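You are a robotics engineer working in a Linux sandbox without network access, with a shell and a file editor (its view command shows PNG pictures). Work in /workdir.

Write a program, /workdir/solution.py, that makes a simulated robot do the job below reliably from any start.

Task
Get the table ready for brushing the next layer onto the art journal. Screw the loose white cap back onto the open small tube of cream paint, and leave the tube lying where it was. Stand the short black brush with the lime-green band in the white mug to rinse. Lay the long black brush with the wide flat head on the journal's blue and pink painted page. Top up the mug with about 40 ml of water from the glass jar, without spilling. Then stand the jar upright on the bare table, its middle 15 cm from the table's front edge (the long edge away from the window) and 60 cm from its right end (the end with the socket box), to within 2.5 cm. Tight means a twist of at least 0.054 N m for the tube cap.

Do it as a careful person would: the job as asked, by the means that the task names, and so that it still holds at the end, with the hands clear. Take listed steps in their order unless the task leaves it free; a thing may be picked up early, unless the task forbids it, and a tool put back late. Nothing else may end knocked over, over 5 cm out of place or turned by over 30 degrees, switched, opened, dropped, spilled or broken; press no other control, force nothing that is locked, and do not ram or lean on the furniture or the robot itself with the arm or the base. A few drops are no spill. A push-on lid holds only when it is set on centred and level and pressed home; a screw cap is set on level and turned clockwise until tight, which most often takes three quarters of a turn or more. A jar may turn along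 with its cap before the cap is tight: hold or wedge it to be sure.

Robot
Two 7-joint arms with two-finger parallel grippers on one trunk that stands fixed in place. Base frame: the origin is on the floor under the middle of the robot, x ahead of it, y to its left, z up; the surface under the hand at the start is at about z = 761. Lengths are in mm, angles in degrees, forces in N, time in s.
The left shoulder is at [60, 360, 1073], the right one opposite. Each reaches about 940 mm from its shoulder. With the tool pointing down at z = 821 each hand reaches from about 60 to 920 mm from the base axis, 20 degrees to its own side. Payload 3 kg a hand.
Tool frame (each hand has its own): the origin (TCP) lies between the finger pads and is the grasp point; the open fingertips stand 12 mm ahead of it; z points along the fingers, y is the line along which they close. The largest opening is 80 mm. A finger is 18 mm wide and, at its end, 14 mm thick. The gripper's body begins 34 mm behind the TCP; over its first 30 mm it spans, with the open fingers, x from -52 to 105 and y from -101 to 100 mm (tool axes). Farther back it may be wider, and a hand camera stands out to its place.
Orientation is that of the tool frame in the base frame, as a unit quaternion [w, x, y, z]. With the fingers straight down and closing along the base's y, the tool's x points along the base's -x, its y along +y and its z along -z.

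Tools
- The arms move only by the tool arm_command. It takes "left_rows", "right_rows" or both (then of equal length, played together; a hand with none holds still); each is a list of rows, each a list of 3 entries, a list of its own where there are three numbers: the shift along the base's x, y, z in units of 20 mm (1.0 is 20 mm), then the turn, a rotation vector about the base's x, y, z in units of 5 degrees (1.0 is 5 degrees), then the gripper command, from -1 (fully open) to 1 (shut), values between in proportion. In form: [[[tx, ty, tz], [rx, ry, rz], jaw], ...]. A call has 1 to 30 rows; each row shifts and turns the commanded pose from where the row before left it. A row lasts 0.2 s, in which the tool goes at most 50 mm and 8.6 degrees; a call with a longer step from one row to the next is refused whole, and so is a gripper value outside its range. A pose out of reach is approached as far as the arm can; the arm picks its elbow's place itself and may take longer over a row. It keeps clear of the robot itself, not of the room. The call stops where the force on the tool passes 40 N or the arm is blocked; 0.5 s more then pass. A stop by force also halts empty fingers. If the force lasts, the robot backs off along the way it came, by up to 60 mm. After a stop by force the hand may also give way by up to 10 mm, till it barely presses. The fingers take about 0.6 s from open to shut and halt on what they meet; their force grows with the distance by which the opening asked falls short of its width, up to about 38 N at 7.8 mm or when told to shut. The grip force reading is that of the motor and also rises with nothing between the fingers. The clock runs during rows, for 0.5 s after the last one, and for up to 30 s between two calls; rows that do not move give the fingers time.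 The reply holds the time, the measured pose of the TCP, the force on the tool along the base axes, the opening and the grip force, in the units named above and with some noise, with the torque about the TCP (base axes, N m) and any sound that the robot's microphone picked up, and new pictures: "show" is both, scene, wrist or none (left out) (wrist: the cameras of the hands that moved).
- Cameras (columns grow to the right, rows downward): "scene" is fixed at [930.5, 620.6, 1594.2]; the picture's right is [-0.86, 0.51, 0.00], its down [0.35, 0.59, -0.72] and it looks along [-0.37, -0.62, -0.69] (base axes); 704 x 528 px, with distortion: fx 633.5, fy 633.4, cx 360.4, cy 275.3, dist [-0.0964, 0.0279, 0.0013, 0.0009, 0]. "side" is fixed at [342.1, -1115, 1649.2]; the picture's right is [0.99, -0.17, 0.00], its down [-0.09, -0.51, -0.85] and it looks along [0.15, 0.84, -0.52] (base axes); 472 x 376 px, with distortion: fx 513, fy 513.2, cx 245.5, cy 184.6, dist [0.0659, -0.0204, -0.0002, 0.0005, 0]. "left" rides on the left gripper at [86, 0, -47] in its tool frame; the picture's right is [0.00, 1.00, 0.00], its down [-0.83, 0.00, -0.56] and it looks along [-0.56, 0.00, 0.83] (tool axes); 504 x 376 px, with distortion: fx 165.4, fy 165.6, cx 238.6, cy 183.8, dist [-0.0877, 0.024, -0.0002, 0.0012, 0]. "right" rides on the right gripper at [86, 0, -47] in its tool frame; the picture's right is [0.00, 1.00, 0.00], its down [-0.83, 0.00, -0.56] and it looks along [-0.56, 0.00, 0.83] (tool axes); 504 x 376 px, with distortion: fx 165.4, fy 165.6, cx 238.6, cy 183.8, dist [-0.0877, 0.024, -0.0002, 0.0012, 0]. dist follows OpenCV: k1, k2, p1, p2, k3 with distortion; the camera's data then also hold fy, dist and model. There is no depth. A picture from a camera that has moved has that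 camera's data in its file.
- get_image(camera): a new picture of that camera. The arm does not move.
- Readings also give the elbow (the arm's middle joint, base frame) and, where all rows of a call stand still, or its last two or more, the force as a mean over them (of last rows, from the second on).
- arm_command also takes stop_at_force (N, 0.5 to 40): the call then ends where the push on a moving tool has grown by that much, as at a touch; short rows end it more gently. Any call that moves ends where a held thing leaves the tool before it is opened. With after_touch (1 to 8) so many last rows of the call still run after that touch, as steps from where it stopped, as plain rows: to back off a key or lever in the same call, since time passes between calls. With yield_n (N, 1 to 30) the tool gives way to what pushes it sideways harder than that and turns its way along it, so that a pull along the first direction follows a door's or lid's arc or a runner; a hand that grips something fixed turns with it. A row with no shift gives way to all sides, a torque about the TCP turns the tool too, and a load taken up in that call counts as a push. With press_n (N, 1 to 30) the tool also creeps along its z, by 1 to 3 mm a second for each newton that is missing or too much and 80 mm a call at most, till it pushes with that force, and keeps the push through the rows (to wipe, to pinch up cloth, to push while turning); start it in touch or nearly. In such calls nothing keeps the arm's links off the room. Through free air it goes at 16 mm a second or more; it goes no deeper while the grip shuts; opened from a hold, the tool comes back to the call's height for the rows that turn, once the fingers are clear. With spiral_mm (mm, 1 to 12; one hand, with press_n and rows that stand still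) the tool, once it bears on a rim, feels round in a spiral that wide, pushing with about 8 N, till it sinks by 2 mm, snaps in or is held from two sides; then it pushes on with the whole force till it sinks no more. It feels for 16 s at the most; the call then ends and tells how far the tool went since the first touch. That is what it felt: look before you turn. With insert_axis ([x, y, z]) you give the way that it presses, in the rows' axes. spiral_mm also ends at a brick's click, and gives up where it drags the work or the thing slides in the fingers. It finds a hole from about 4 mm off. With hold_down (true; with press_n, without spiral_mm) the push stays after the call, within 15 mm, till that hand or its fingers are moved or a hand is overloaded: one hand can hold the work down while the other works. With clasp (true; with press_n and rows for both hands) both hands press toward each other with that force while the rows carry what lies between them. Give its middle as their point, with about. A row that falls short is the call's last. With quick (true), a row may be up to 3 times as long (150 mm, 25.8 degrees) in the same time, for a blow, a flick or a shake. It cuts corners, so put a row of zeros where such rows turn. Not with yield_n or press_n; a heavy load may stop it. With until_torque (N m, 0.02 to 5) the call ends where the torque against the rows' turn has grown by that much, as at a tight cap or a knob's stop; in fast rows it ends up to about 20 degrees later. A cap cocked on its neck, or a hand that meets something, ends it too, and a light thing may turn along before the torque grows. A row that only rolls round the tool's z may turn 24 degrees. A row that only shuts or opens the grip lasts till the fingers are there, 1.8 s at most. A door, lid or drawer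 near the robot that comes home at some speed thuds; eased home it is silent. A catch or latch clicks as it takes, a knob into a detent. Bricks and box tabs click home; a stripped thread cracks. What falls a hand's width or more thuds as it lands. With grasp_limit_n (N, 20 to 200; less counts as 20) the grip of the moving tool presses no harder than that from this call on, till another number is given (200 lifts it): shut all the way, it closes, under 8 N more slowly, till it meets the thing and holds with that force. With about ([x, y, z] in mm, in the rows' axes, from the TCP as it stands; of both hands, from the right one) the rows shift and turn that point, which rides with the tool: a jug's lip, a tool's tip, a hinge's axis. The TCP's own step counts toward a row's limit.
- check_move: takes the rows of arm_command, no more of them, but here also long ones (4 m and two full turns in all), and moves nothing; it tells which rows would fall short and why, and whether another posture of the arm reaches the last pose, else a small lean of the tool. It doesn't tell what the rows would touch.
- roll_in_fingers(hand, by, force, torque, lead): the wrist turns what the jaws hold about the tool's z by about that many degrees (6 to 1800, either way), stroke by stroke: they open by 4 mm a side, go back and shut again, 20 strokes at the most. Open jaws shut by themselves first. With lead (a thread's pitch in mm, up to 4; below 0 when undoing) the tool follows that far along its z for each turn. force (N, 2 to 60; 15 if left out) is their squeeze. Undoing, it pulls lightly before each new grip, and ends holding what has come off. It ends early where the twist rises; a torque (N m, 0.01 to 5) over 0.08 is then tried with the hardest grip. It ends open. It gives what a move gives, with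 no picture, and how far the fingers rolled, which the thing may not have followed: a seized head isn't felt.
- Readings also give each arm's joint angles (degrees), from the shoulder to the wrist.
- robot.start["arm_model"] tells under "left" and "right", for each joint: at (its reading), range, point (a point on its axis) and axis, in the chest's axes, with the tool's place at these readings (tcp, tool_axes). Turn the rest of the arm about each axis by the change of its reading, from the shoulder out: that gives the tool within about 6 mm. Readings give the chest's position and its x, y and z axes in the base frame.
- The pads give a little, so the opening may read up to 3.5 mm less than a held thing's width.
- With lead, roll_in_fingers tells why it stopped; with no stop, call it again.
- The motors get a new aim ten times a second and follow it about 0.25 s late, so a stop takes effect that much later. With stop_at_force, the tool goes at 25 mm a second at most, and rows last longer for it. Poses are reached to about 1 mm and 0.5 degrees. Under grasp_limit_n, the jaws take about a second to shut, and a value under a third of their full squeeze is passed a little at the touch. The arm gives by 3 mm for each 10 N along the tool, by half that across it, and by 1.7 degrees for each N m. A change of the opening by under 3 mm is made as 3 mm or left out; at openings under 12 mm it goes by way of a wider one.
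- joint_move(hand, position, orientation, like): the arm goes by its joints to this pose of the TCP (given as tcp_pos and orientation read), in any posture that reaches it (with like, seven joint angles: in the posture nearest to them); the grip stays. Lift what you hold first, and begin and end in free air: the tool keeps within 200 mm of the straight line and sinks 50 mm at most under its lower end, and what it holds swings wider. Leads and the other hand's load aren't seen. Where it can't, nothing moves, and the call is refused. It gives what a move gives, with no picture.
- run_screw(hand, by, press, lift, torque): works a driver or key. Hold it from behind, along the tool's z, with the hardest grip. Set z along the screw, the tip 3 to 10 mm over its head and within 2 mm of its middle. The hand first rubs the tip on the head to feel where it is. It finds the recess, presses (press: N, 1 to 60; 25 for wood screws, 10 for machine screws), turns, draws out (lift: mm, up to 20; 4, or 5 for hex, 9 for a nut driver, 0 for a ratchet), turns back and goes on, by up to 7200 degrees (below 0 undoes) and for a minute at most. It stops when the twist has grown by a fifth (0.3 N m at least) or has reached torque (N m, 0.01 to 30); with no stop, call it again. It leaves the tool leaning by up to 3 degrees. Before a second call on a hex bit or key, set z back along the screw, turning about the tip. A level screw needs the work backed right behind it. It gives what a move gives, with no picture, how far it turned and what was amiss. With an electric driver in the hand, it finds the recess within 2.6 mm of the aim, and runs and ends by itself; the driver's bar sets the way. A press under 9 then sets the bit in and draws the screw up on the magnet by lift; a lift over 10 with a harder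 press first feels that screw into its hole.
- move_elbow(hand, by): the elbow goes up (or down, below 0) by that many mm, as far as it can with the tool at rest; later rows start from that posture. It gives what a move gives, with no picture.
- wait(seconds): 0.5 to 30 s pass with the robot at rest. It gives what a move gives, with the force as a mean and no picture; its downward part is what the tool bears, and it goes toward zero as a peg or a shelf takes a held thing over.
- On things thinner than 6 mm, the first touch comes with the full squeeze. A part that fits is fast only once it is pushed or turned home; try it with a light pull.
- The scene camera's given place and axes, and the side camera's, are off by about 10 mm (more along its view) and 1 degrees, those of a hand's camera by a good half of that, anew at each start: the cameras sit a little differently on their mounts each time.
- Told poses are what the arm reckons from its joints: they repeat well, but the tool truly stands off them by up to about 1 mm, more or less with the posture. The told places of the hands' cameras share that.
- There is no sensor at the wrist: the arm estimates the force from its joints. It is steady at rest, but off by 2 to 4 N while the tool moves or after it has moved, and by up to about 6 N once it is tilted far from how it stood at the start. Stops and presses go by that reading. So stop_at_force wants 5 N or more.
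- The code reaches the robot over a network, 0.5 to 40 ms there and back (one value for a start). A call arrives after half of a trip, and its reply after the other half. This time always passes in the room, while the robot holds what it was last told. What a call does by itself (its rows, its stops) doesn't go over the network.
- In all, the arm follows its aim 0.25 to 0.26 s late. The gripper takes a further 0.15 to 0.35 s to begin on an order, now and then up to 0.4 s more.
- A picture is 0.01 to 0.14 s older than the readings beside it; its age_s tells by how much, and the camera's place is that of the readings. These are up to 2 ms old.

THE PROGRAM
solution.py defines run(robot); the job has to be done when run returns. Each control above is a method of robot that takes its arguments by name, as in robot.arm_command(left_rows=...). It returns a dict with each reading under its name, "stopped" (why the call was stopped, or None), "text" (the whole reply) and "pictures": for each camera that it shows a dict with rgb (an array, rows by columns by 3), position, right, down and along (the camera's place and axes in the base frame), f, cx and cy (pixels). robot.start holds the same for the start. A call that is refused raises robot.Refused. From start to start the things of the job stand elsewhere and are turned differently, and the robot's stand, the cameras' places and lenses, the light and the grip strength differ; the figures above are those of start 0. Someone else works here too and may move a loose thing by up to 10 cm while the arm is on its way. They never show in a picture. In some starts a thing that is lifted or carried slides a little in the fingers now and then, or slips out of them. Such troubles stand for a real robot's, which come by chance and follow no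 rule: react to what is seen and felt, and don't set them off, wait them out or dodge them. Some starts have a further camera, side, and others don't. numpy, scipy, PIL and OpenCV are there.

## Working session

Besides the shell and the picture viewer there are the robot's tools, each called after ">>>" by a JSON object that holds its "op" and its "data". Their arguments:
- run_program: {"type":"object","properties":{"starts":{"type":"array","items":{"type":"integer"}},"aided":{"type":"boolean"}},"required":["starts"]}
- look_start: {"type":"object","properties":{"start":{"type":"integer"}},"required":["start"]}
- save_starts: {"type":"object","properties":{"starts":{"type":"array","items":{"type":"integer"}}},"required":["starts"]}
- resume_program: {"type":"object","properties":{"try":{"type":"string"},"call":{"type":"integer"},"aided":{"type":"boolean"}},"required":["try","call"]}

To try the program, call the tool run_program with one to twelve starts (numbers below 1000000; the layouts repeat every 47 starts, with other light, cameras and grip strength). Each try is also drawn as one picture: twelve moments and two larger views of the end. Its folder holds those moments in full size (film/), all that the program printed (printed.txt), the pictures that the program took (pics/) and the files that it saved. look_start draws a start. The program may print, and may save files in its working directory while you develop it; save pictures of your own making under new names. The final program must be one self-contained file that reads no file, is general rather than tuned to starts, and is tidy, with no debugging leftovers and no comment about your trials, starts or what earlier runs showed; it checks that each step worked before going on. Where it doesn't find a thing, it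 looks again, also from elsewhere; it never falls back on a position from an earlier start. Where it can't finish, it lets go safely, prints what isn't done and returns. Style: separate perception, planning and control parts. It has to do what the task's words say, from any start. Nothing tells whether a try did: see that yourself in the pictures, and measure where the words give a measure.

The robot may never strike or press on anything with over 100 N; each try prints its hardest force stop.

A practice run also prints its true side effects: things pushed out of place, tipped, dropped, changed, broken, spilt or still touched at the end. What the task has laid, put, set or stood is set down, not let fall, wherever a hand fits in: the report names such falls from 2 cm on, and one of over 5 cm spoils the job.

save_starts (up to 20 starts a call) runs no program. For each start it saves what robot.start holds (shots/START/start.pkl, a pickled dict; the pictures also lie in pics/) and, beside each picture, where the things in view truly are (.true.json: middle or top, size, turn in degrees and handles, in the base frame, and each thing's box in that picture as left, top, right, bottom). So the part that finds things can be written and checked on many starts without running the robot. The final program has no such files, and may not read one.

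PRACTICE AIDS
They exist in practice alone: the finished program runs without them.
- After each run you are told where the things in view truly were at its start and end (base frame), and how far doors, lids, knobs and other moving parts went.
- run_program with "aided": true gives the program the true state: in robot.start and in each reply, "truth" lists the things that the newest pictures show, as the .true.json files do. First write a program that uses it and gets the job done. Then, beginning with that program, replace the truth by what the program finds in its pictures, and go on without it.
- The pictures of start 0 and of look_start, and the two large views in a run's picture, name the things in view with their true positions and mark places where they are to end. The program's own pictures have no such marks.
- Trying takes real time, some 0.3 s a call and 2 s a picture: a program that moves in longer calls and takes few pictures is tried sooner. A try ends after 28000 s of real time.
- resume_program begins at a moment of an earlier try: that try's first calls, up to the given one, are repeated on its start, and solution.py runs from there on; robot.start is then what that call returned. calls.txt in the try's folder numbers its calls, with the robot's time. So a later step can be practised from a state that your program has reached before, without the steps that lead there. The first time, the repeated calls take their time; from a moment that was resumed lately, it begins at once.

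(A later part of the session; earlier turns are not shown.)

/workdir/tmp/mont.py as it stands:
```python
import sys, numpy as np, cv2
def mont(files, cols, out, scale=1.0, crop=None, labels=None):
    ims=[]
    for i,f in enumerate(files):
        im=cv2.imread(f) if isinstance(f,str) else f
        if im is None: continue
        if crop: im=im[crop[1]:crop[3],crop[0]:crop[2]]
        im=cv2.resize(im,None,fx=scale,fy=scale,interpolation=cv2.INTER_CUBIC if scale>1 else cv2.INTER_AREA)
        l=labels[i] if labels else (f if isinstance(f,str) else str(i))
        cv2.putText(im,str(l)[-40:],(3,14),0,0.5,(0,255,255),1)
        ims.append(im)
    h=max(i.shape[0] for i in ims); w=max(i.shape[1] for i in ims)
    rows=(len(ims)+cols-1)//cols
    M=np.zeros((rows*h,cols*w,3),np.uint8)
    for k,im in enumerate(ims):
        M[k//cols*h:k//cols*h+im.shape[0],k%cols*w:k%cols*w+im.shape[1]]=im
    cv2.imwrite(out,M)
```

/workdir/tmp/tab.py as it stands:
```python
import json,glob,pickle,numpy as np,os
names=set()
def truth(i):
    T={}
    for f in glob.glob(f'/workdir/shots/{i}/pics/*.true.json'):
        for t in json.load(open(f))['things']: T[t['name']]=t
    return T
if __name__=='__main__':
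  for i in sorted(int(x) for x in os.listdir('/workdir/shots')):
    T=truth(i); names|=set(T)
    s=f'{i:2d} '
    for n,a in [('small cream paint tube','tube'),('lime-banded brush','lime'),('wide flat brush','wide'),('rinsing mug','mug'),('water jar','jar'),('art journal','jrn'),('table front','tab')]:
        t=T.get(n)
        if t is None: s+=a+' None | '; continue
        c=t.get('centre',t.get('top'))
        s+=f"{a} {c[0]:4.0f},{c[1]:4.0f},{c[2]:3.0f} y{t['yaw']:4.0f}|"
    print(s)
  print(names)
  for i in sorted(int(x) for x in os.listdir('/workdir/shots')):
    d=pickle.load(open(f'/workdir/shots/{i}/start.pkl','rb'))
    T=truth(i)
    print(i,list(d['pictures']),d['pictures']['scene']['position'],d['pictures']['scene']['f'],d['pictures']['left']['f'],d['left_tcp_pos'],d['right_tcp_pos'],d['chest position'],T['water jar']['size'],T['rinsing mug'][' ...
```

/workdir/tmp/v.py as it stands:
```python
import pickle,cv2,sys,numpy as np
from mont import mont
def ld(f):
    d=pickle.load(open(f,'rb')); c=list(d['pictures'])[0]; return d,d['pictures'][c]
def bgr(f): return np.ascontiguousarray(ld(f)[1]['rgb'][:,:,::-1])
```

View /workdir/start0/pics/000_scene.png

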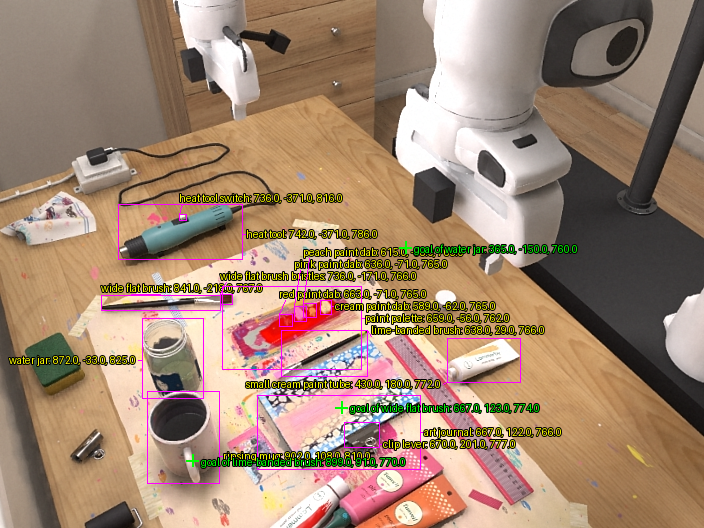

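```bash
cd /workdir && python tmp/tab.py 2>&1 | head -36 | cut -c1-260; python - <<'E'
import sys; sys.path.insert(0,'tmp')
from tab import truth
for n,t in truth(0).items(): print({k:v for k,v in t.items() if k!='box'})
E
cat runs/006_start21/printed.txt | tail -30 | cut -c1-400
```

```text
 0 tube  430, 180,772 y -90|lime  638,  29,766 y   1|wide  841,-218,767 y 156|mug  902, 108,810 y -10|jar  872, -33,825 y  26|jrn  667, 122,766 y -89|tab  345, 100,760 y -90|
 1 tube  480, 130,772 y -90|lime  688, -21,766 y   1|wide  602,-293,767 y  15|mug  910, -97,810 y  40|jar  866,-231,825 y-159|jrn  717,  72,766 y -89|tab  395,  50,760 y -90|
 2 tube  430, 130,772 y -90|lime  638, -21,766 y   1|wide  534,-258,767 y  52|mug  874, -20,810 y -89|jar  689,-269,825 y  54|jrn  667,  72,766 y -89|tab  345,  50,760 y -90|
 3 tube  430, 180,772 y -90|lime  791,-189,766 y  97|wide  613,-136,767 y   6|mug  911,  21,810 y -87|jar  908,-140,825 y 104|jrn  667, 122,766 y -89|tab  345, 100,760 y -90|
 4 tube  430, 180,772 y -90|lime  638,  29,766 y   1|wide  872,-191,767 y 162|mug  882,  26,810 y  77|jar  638,-153,825 y  85|jrn  667, 122,766 y -89|tab  345, 100,760 y -90|
 5 tube  430, 180,772 y -90|lime  638,  29,766 y   1|wide  751,-228,767 y 153|mug  912,  39,810 y  85|jar  843, -72,825 y -10|jrn  667, 122,766 y -89|tab  345, 100,760 y -90|
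 6 tube  480,  80,772 y -90|lime  688, -71,766 y   1|wide  916,-289,767 y-173|mug  883, -95,810 y-100|jar  673,-259,825 y-121|jrn  717,  22,766 y -89|tab  395,   0,760 y -90|
 7 tube  480, 180,772 y -90|lime  688,  29,766 y   1|wide  899,-199,767 y 180|mug  893, -15,810 y  92|jar  943,-128,825 y-158|jrn  717, 122,766 y -89|tab  395, 100,760 y -90|
 8 tube  430, 130,772 y -90|lime  709, -34,766 y   2|wide  615,-257,767 y -21|mug  894, -96,810 y  19|jar  772,-284,825 y  96|jrn  667,  72,766 y -89|tab  345,  50,760 y -90|
 9 tube  480, 130,772 y -90|lime  706,-260,766 y  23|wide  647,-191,767 y   0|mug  883, -45,810 y-100|jar  940,-167,825 y 153|jrn  717,  72,766 y -89|tab  395,  50,760 y -90|
10 tube  480, 130,772 y -90|lime  688, -21,766 y   1|wide  776,-218,767 y-170|mug  883, -45,810 y-100|jar  952,-262,825 y  91|jrn  717,  72,766 y -89|tab  395,  50,760 y -90|
11 tube  430,  80,772 y -90|lime  866,-156,766 y-175|wide  624,-295,767 y  23|mug  915, -24,810 y-179|jar  818,-267,825 y  16|jrn  667,  22,766 y -89|tab  345,   0,760 y -90|
12 tube  430,  80,772 y -90|lime  638, -71,766 y   1|wide  623,-254,767 y  18|mug  930, -86,810 y -10|jar  831,-275,825 y 115|jrn  667,  22,766 y -89|tab  345,   0,760 y -90|
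13 tube  480, 180,772 y -90|lime  688,  29,766 y   1|wide  647,-141,767 y   0|mug  869, -47,810 y 155|jar  884,-241,825 y 115|jrn  717, 122,766 y -89|tab  395, 100,760 y -90|
14 tube  430, 180,772 y -90|lime  638,  29,766 y   1|wide  645,-196,767 y  10|mug  877,  26,810 y 163|jar  854,-111,825 y-113|jrn  667, 122,766 y -89|tab  345, 100,760 y -90|
15 tube  430, 180,772 y -90|lime  638,  29,766 y   1|wide  674,-224,767 y 171|mug  833,   5,810 y-100|jar  935,-212,825 y-135|jrn  667, 122,766 y -89|tab  345, 100,760 y -90|
16 tube  430, 280,772 y -90|lime  928, 260,766 y -98|wide  710,-212,766 y-161|mug  833, 105,810 y-100|jar  888,-105,825 y-134|jrn  667, 222,766 y -89|tab  345, 200,760 y -90|
17 tube  430, 130,772 y -90|lime  573,-274,766 y  29|wide  858,-232,767 y 179|mug  833, -45,810 y-100|jar  865,-161,825 y   1|jrn  667,  72,766 y -89|tab  345,  50,760 y -90|
18 tube  480,  80,772 y -90|lime  662,-235,766 y -10|wide  876,-301,767 y-170|mug  883, -95,810 y-100|jar  867,-190,825 y-112|jrn  717,  22,766 y -89|tab  395,   0,760 y -90|
19 tube  430, 180,772 y -90|lime  774,-193,766 y 108|wide  560,-164,767 y  22|mug  843,  35,810 y   0|jar  918,-114,825 y  -7|jrn  667, 122,766 y -89|tab  345, 100,760 y -90|
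20 tube  430, 180,772 y -90|lime  823,-186,766 y 167|wide  632,-200,767 y -53|mug  914,  40,810 y  93|jar  817, -90,825 y-112|jrn  667, 122,766 y -89|tab  345, 100,760 y -90|
21 tube  430, 180,772 y -90|lime  638,  29,766 y   1|wide  708,-253,767 y  -2|mug  833,   5,810 y-100|jar  805,-147,825 y  10|jrn  667, 122,766 y -89|tab  345, 100,760 y -90|
22 tube  480, 180,772 y -90|lime  688,  29,766 y   1|wide  602,-258,767 y   4|mug  883,   5,810 y-100|jar  869,-191,825 y-117|jrn  717, 122,766 y -89|tab  395, 100,760 y -90|
23 tube  430, 180,772 y -90|lime  667,  20,766 y  -3|wide  597,-141,767 y   0|mug  875, -94,810 y 121|jar  767,-226,825 y-109|jrn  667, 122,766 y -89|tab  345, 100,760 y -90|
24 tube  480, 130,772 y -90|lime  688, -21,766 y   1|wide  872,-252,767 y 173|mug  904, -30,810 y  26|jar  879,-167,825 y 172|jrn  717,  72,766 y -89|tab  395,  50,760 y -90|
25 tube  430, 180,772 y -90|lime  638,  29,766 y   1|wide  854,-194,767 y 105|mug  883,  24,810 y -63|jar  945,-138,825 y  85|jrn  667, 122,766 y -89|tab  345, 100,760 y -90|
26 tube  480,  80,772 y -90|lime  632, -76,766 y   1|wide  925,-353,767 y-171|mug  909,-123,810 y  11|jar  730,-318,825 y -71|jrn  717,  22,766 y -89|tab  395,   0,760 y -90|
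27 tube  430, 180,772 y -90|lime  638,  29,766 y   1|wide  597,-141,767 y   0|mug  868,  25,810 y-109|jar  924,-115,825 y 126|jrn  667, 122,766 y -89|tab  345, 100,760 y -90|
28 tube  480,  80,772 y -90|lime  688, -71,766 y   1|wide  798,-280,767 y  -3|mug  883, -95,810 y-100|jar  867,-190,825 y-112|jrn  717,  22,766 y -89|tab  395,   0,760 y -90|
29 tube  430, 130,772 y -90|lime  588, -36,766 y   8|wide  751,-223,767 y   5|mug  833, -45,810 y-100|jar  817,-140,825 y-112|jrn  667,  72,766 y -89|tab  345,  50,760 y -90|
30 tube  430, 380,772 y -90|lime  942, 188,766 y  94|wide  615, -54,767 y   1|mug  686,  20,810 y  90|jar  823, -12,825 y 161|jrn  667, 322,766 y -89|tab  345, 300,760 y -90|
31 tube  480, 130,772 y -90|lime  688, -21,766 y   1|wide  647,-191,767 y   0|mug  955,-148,810 y  47|jar  696,-280,825 y 158|jrn  717,  72,766 y -89|tab  395,  50,760 y -90|
32 tube  430, 180,772 y -90|lime  638,  29,766 y   1|wide  714,-220,767 y -10|mug  833,   5,810 y-100|jar  912,-210,825 y-139|jrn  667, 122,766 y -89|tab  345, 100,760 y -90|
33 tube  480, 130,772 y -90|lime  688, -21,766 y   1|wide  830,-264,767 y-150|mug  883, -45,810 y-100|jar  867,-140,825 y-112|jrn  717,  72,766 y -89|tab  395,  50,760 y -90|
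{'cream paint dab', 'large peach paint tube', 'red paint dab', 'small cream paint tube', 'table front', 'water jar', 'wide flat brush bristles', 'ribbon offcut', 'heat tool', 'large pink paint tube', 'painted page', 'wide flat brush', 'nozzle cap', 'tube cap',
0 ['scene', 'right', 'left', 'side'] [ 930.5  620.6 1594.2] 633.5 165.4 [595.0, 263.4, 1181.2] [661.1, -216.3, 1125.7] [0.0, -0.1, 1073.1] [73.0, 71.0, 128.0] [86.0, 119.0, 97.0] [46.0, 35.0, 132.0]
{'name': 'small cream paint tube', 'centre': [430.0, 180.0, 772.0], 'size': [46.0, 35.0, 132.0], 'yaw': -90.0, 'tilt': 82, 'foot_top_z': [746.0, 798.0]}
{'name': 'lime-banded brush', 'centre': [638.0, 29.0, 766.0], 'size': [163.0, 12.0, 10.0], 'yaw': 1.0, 'tilt': 1, 'foot_top_z': [760.0, 772.0]}
{'name': 'rinsing mug', 'centre': [902.0, 108.0, 810.0], 'size': [86.0, 119.0, 97.0], 'yaw': -10.0, 'tilt': 0, 'foot_top_z': [761.0, 858.0]}
{'name': 'wide flat brush', 'centre': [841.0, -218.0, 767.0], 'size': [214.0, 19.0, 12.0], 'yaw': 156.0, 'tilt': 1, 'foot_top_z': [760.0, 774.0]}
{'name': 'art journal', 'centre': [667.0, 122.0, 766.0], 'size': [148.0, 210.0, 9.0], 'yaw': -89.0, 'tilt': 0, 'foot_top_z': [761.0, 771.0]}
{'name': 'water jar', 'centre': [872.0, -33.0, 825.0], 'size': [73.0, 71.0, 128.0], 'yaw': 26.0, 'tilt': 0, 'foot_top_z': [761.0, 889.0]}
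{'name': 'table front', 'top': [345.0, 100.0, 760.0], 'size': [1400.0, 230.0], 'yaw': -90.0}
{'name': 'heat tool switch', 'centre': [736.0, -371.0, 816.0], 'handles': [[736.0, -371.0, 818.0]], 'moves': 'slides', 'axis': [1.0, 0.03, 0.0], 'now': 0.0, 'shut_open': [0.0, 12.0]}
{'name': 'wide flat brush bristles', 'centre': [736.0, -171.0, 766.0], 'moves': 'turns', 'axis': [-0.41, -0.91, 0.0], 'pivot': [743.0, -174.0, 766.0], 'now': 0.1, 'shut_open': [-45.0, 45.0]}
{'name': 'heat tool', 'centre': [742.0, -371.0, 786.0], 'size': [254.0, 51.0, 53.0], 'yaw': 2.0, 'tilt': 0, 'foot_top_z': [760.0, 812.0]}
{'name': 'red paint dab', 'centre': [663.0, -71.0, 765.0], 'moves': 'slides', 'axis': [0.0, 0.0, -1.0], 'now': -0.0, 'shut_open': [0.0, 1.0]}
{'name': 'pink paint dab', 'centre': [636.0, -71.0, 765.0], 'moves': 'slides', 'axis': [0.0, 0.0, -1.0], 'now': -0.0, 'shut_open': [0.0, 1.0]}
{'name': 'peach paint dab', 'centre': [615.0, -68.0, 765.0], 'moves': 'slides', 'axis': [0.0, 0.0, -1.0], 'now': -0.0, 'shut_open': [0.0, 1.0]}
{'name': 'paint palette', 'centre': [659.0, -56.0, 762.0], 'size': [96.0, 226.0, 2.0], 'yaw': -92.0, 'tilt': 0, 'foot_top_z': [761.0, 763.0]}
{'name': 'cream paint dab', 'centre': [589.0, -62.0, 765.0], 'moves': 'slides', 'axis': [0.0, 0.0, -1.0], 'now': -0.0, 'shut_open': [0.0, 1.0]}
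{'name': 'clip lever', 'centre': [670.0, 201.0, 777.0], 'moves': 'turns', 'axis': [-1.0, -0.02, 0.0], 'pivot': [670.0, 206.0, 770.0], 'now': -1.5, 'shut_open': [-31.0, 30.0]}
right move [820. -23. 905.] err [-0.1 -2.1 -1.5] 4.75 [5.0, 60.0, 37.6, 68.3, -85.2, 54.4, -7.0] t 99.8
  >> None t: 99.8; right_tcp_pos: [819.9, -24.7, 903.5]; right_orientation: [0.179, -0.587, 0.725, -0.312]; right_ft_force: [-0.7, 0.8, -5.3]; right_wrist_torque: [0.16, 0.09, -0.12]; right_grip_width: 61.0; right_grip_force: 27.8
      rinsing mug [833.0, 12.0, 810.0] -99.0 0 {}
      water jar [831.0, -79.0, 881.0] 25.0 69 {}
   W [-0.78, 0.7, -5.25] [0.16, 0.09, -0.12] []
right move [820. -21. 906.] err [ 0.2 -3.6 -2.2] 7.74 [5.0, 60.0, 37.6, 68.3, -85.2, 54.4, -7.0] t 104.6
  >> None t: 104.6; right_tcp_pos: [819.9, -24.7, 903.6]; right_orientation: [0.179, -0.587, 0.725, -0.312]; right_ft_force: [-0.7, 0.7, -5.2]; right_wrist_torque: [0.14, 0.08, -0.11]; right_grip_width: 61.0; right_grip_force: 27.9
      rinsing mug [833.0, 12.0, 810.0] -99.0 0 {}
      water jar [831.0, -79.0, 881.0] 25.0 68 {}
   W [-0.74, 0.69, -5.23] [0.16, 0.07, -0.11] []
right move [822. -34. 909.] err [0.1 0.1 1.1] 0.61 [-7.3, 60.5, 44.7, 75.0, -77.3, 35.7, -4.3] t 109.6
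right move [826. -57. 911.] err [ 0.  -0.2 -0.2] 0.31 [-17.5, 65.6, 52.7, 78.4, -72.8, 26.6, -8.0] t 111.5
right move [832. -91. 910.] err [ 0.4  0.6 -0.4] 0.13 [-31.5, 83.2, 68.7, 82.1, -57.8, 16.5, -25.3] t 113.6
right move [ 802. -148.  911.] err [-0.2 -0.9  0.8] 0.19 [20.7, 45.5, -12.7, 101.3, -29.0, -24.8, 29.5] t 116.0
right move [ 802. -148.  891.] err [-0.5  0.4 -0.2] 0.29 [21.7, 48.3, -13.6, 100.3, -27.0, -26.3, 28.6] t 117.1
right move [ 802. -148.  911.] err [ 0.7  0.1 -0.1] 0.56 [20.1, 45.9, -12.1, 100.9, -29.0, -25.5, 28.9] t 118.2
   W [0.83, -0.27, -5.84] [-0.12, -0.03, 0.08] []
right move [ 802. -148.  891.] err [-0.8 -0.6  0.2] 0.26 [20.9, 48.2, -12.8, 100.3, -27.1, -26.4, 28.4] t 121.7
right move [ 802. -148.  911.] err [ 0.6  0.3 -0.2] 0.46 [20.3, 45.5, -12.0, 101.1, -28.4, -24.2, 28.5] t 122.7
   W [-0.54, -0.09, -5.1] [-0.33, -0.12, -0.02] []
right move [ 802. -148.  891.] err [0.1 0.5 0. ] 0.18 [22.0, 48.7, -14.6, 99.7, -29.1, -26.7, 31.1] t 126.3
right move [ 802. -148.  911.] err [ 0.  -1.  -0.5] 0.18 [20.9, 45.9, -13.4, 100.8, -30.7, -25.2, 31.3] t 127.5
   W [0.0, 0.06, -3.54] [-0.34, 0.03, -0.06] []
      water jar [807.0, -146.0, 850.0] 10.0 5 {}
right move [ 802. -148.  881.] err [1.4 1.3 6.6] 0.46 [22.1, 49.4, -14.5, 99.2, -28.2, -27.1, 30.1] t 131.9
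right grip 79.8 0.0
right move [ 748. -168.  921.] err [-1.3 -1.7 -6.2] 0.62 [25.9, 38.8, -18.4, 115.6, -26.4, -31.5, 27.7] t 134.5
right move [ 771. -147.  913.] err [0.  0.7 0.2] 0.12 [9.5, 37.1, 8.7, 94.4, -19.6, 32.4, 30.8] t 136.3
right move [ 798. -147.  928.] err [-0.6 -0.5 -0.5] 0.29 [8.4, 53.8, 13.3, 57.3, -10.0, 72.9, 19.7] t 138.7
right move [ 834. -147.  922.] err [-28.5  -0.2   4.6] 16.23 [12.0, 69.8, 12.0, 27.3, -8.9, 91.0, 17.6] t 140.7
```

```bash
cd /workdir/tmp && python - <<'E'
from v import *
fs=[f'../runs/006_start21/{n}.pkl' for n in ('lev0','lev1','lev2','lev5','lev4','lev3','pre','held','held2')]
mont([bgr(f) for f in fs],3,'m1.png',scale=2.2,crop=(120,70,360,300),labels=[f.split('/')[-1] for f in fs])
E
ls ../runs/003_start0 ../runs/006_start21 | head -80; cat ../runs/006_start21/calls.txt | head -5
```

```text
../runs/003_start0:
calls.txt
cap_a.pkl
cap_b.pkl
edge_a.pkl
film
film.png
jar_a.pkl
jar_b.pkl
jar_c.pkl
jar_d.pkl
lime_a.pkl
mug_a.pkl
pics
printed.txt
scene_a.pkl
solution.py
tube_a.pkl
tube_b.pkl
tube_c.pkl
wide_a.pkl

../runs/006_start21:
cal0a.pkl
cal0b.pkl
cal1a.pkl
cal1b.pkl
cal2a.pkl
cal2b.pkl
cal3a.pkl
cal3b.pkl
cal4a.pkl
cal4b.pkl
calls.txt
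film
film.png
held.pkl
held2.pkl
l48.pkl
l51.pkl
l54.pkl
l57.pkl
l60.pkl
l63.pkl
l66.pkl
l69.pkl
l72.pkl
l75.pkl
l78.pkl
lev0.pkl
lev1.pkl
lev2.pkl
lev3.pkl
lev4.pkl
lev5.pkl
pics
pre.pkl
pre2.pkl
printed.txt
r48.pkl
r51.pkl
r54.pkl
r57.pkl
r60.pkl
r63.pkl
r66.pkl
r69.pkl
r72.pkl
r75.pkl
r78.pkl
solution.py
1 1.6 s arm_command
2 3.5 s arm_command
3 3.5 s get_image
4 5.1 s wait
5 5.1 s get_image
```

View /workdir/tmp/m1.png

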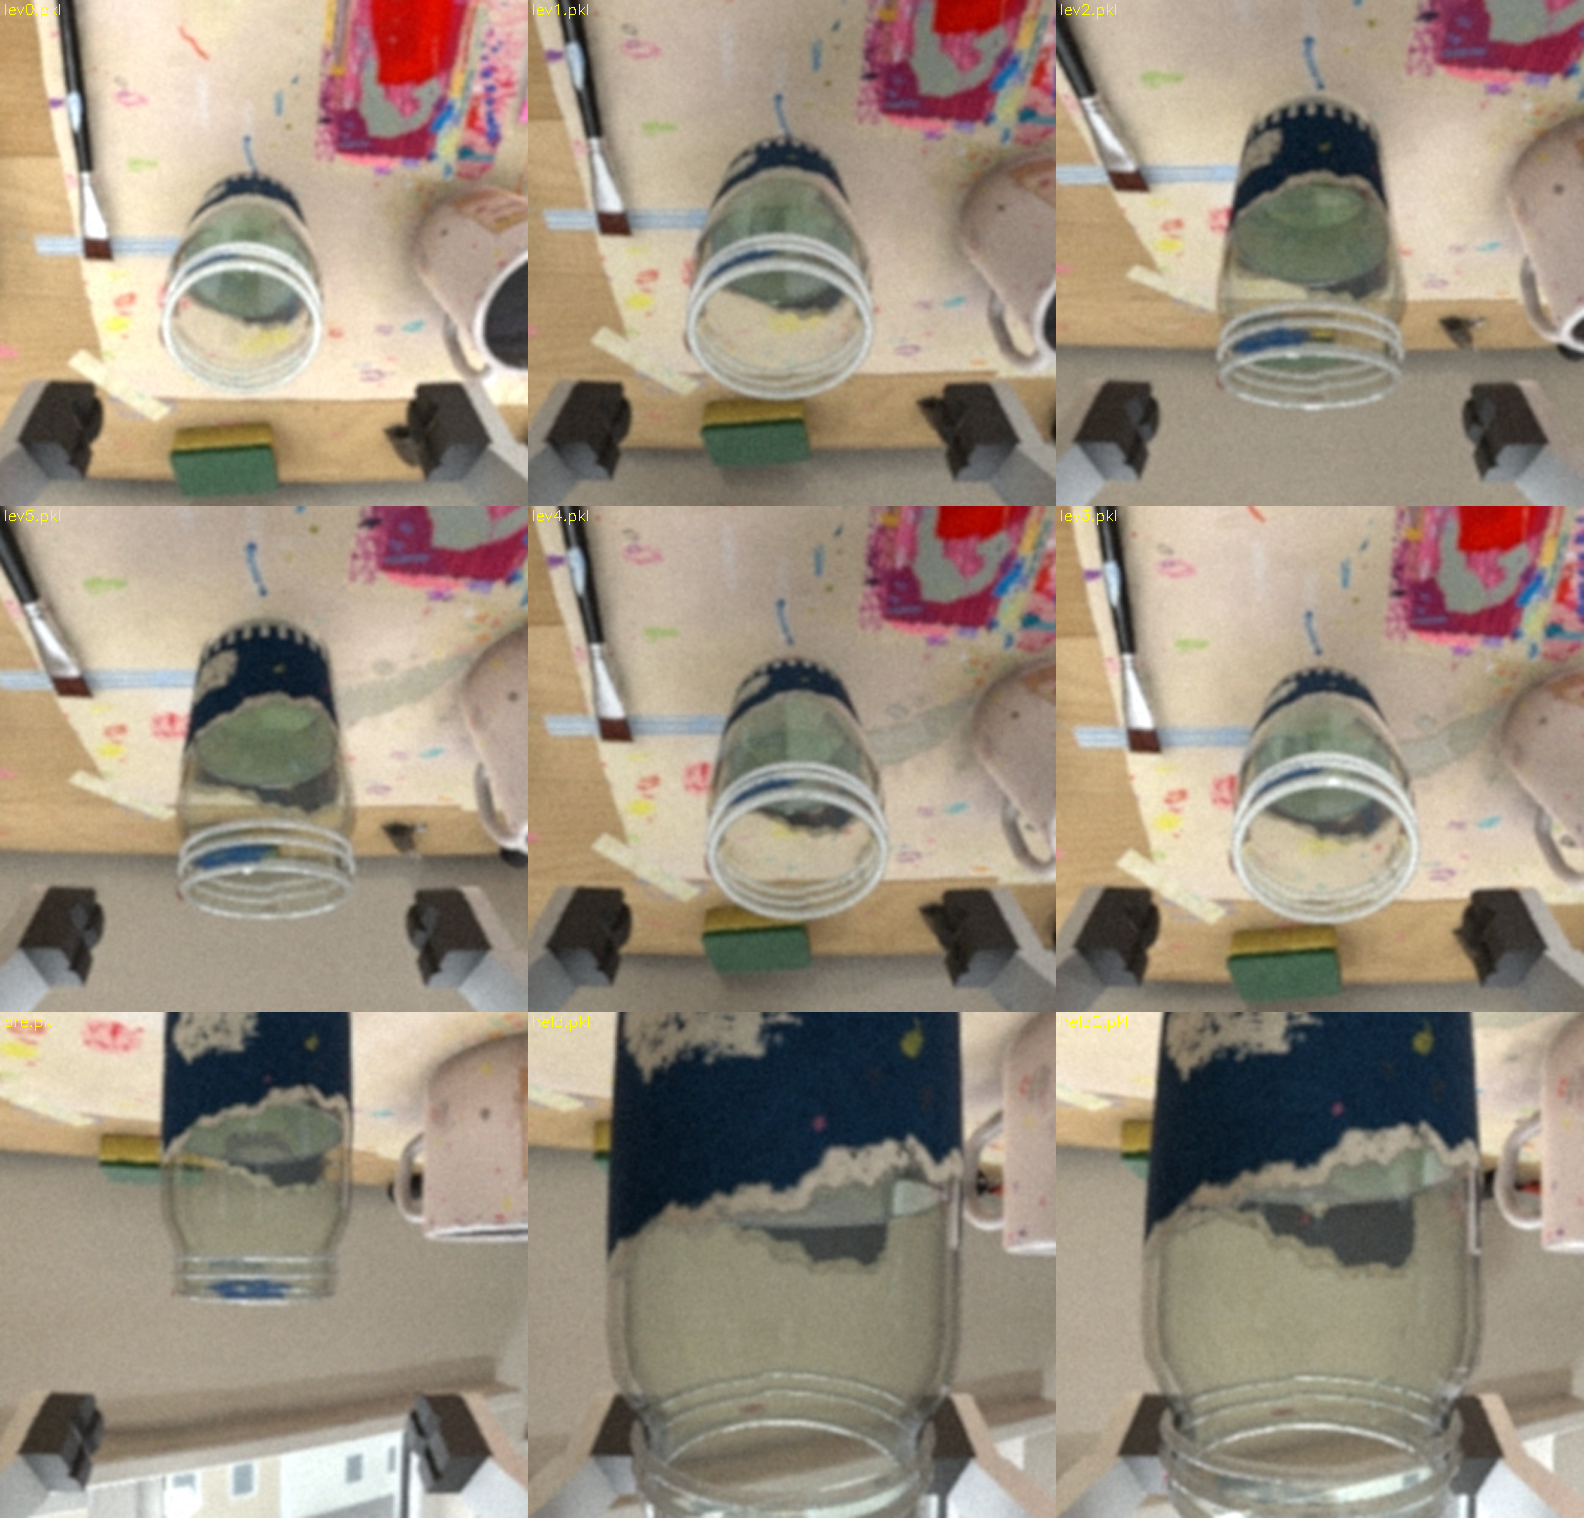

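```bash
cd /workdir/tmp && python - <<'E'
from v import *
fs=[f'../runs/006_start21/{n}.pkl' for n in ('r48','r57','r63','r69','l48','l57','l63','l69')]
mont([bgr(f) for f in fs[:4]],2,'m1.png',scale=2.2,crop=(90,0,400,376),labels=[f.split('/')[-1] for f in fs])
mont([bgr(f) for f in fs[4:]],2,'m2.png',scale=2.6,crop=(110,60,370,300),labels=[f.split('/')[-1] for f in fs[4:]])
E
```

```text
(no output)
```

View /workdir/tmp/m1.png

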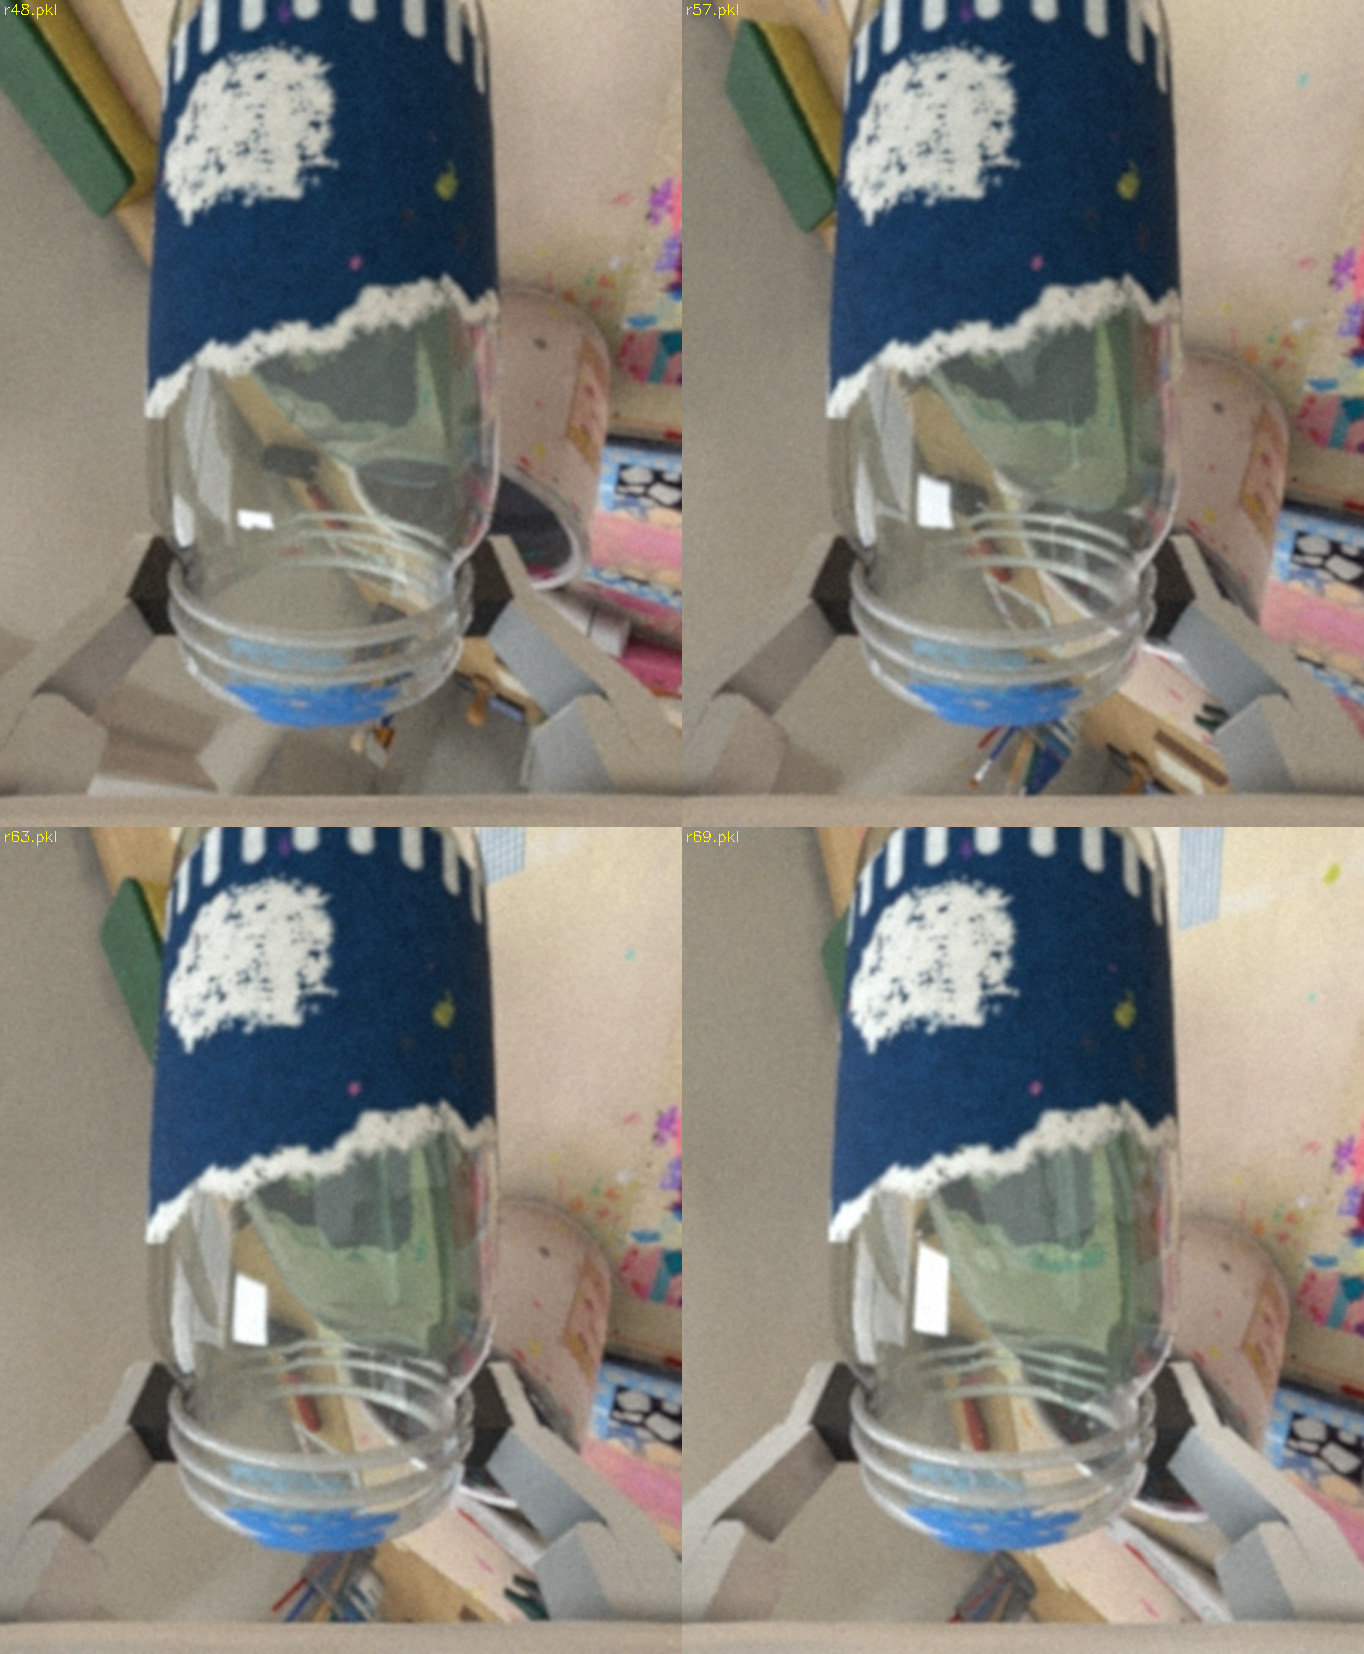

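View /workdir/tmp/m2.png

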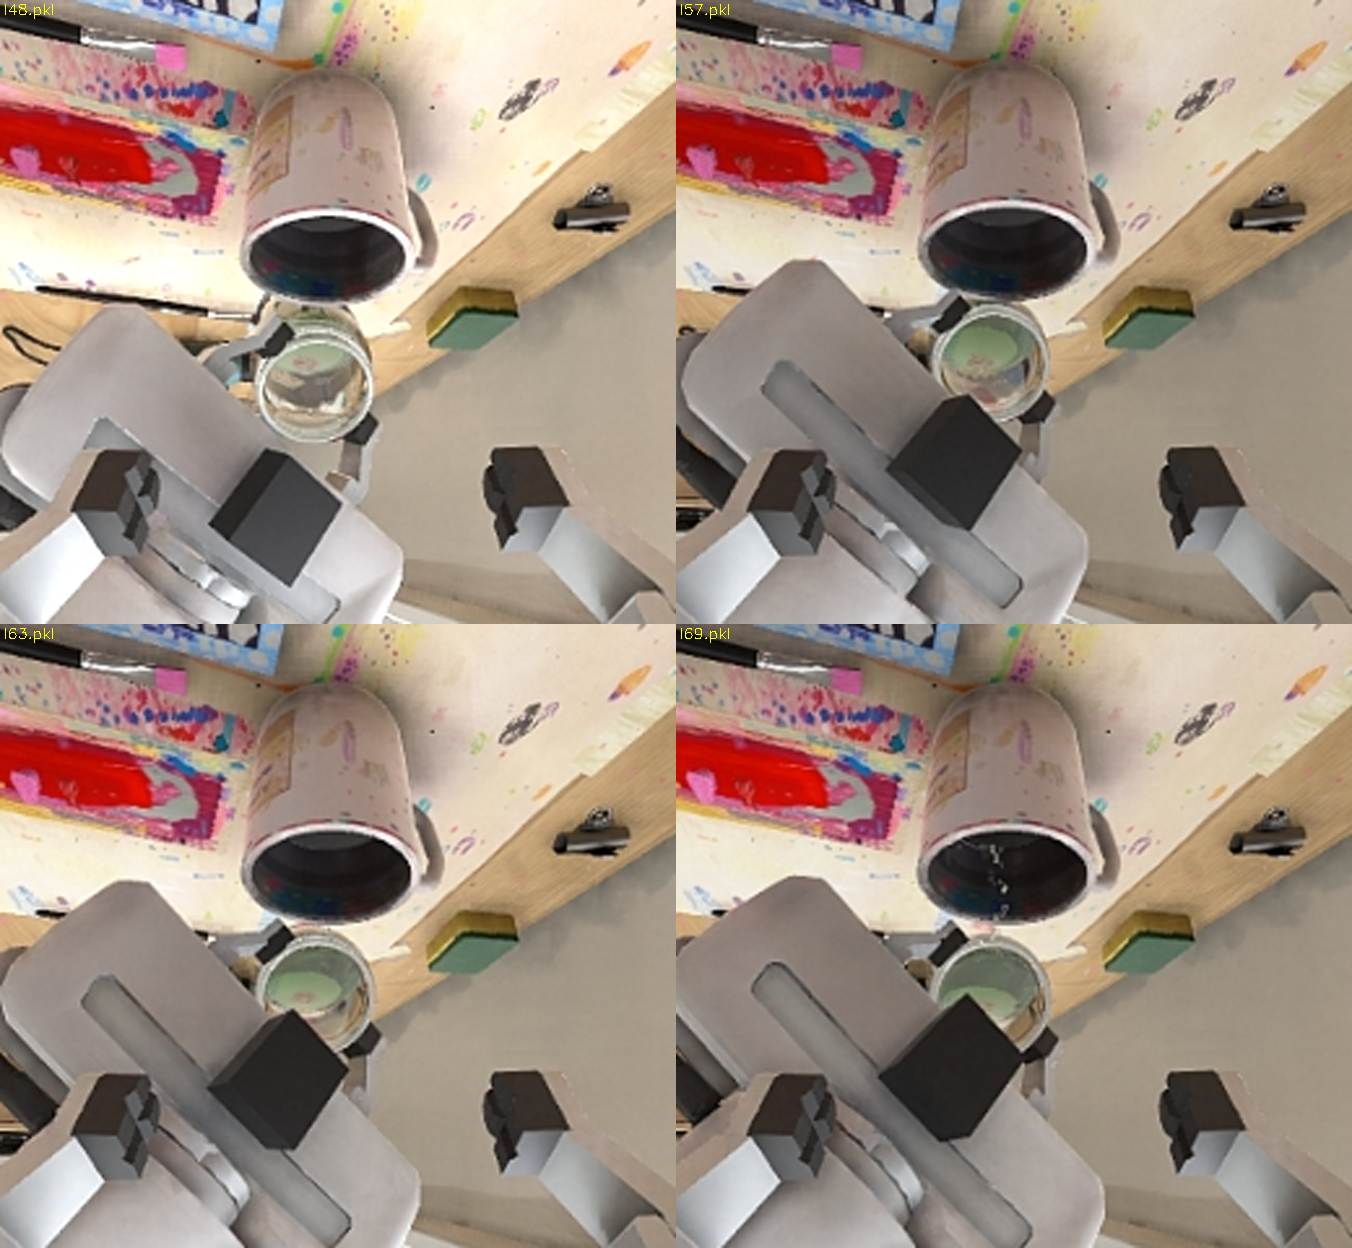

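```bash
cd /workdir/tmp && python - <<'E'
from v import *
import glob
fs=[f'../shots/{i}/pics/000_scene.png' for i in (6,11,16,30)]
print(glob.glob('../shots/6/pics/*'))
fs=[f for i in (6,11,16,30) for f in glob.glob(f'../shots/{i}/pics/*scene.png')]+[f for i in (6,11) for f in glob.glob(f'../shots/{i}/pics/*left.png')]
mont(fs,2,'m1.png',scale=1)
E
```

```text
['../shots/6/pics/000_scene.png', '../shots/6/pics/000_left.json', '../shots/6/pics/000_left.png', '../shots/6/pics/000_side.true.json', '../shots/6/pics/000_scene.json', '../shots/6/pics/000_scene.true.json', '../shots/6/pics/000_right.true.json', '../shots/6/pics/000_right.png', '../shots/6/pics/000_left.true.json', '../shots/6/pics/000_side.json', '../shots/6/pics/000_right.json', '../shots/6/pics/000_side.png']
```

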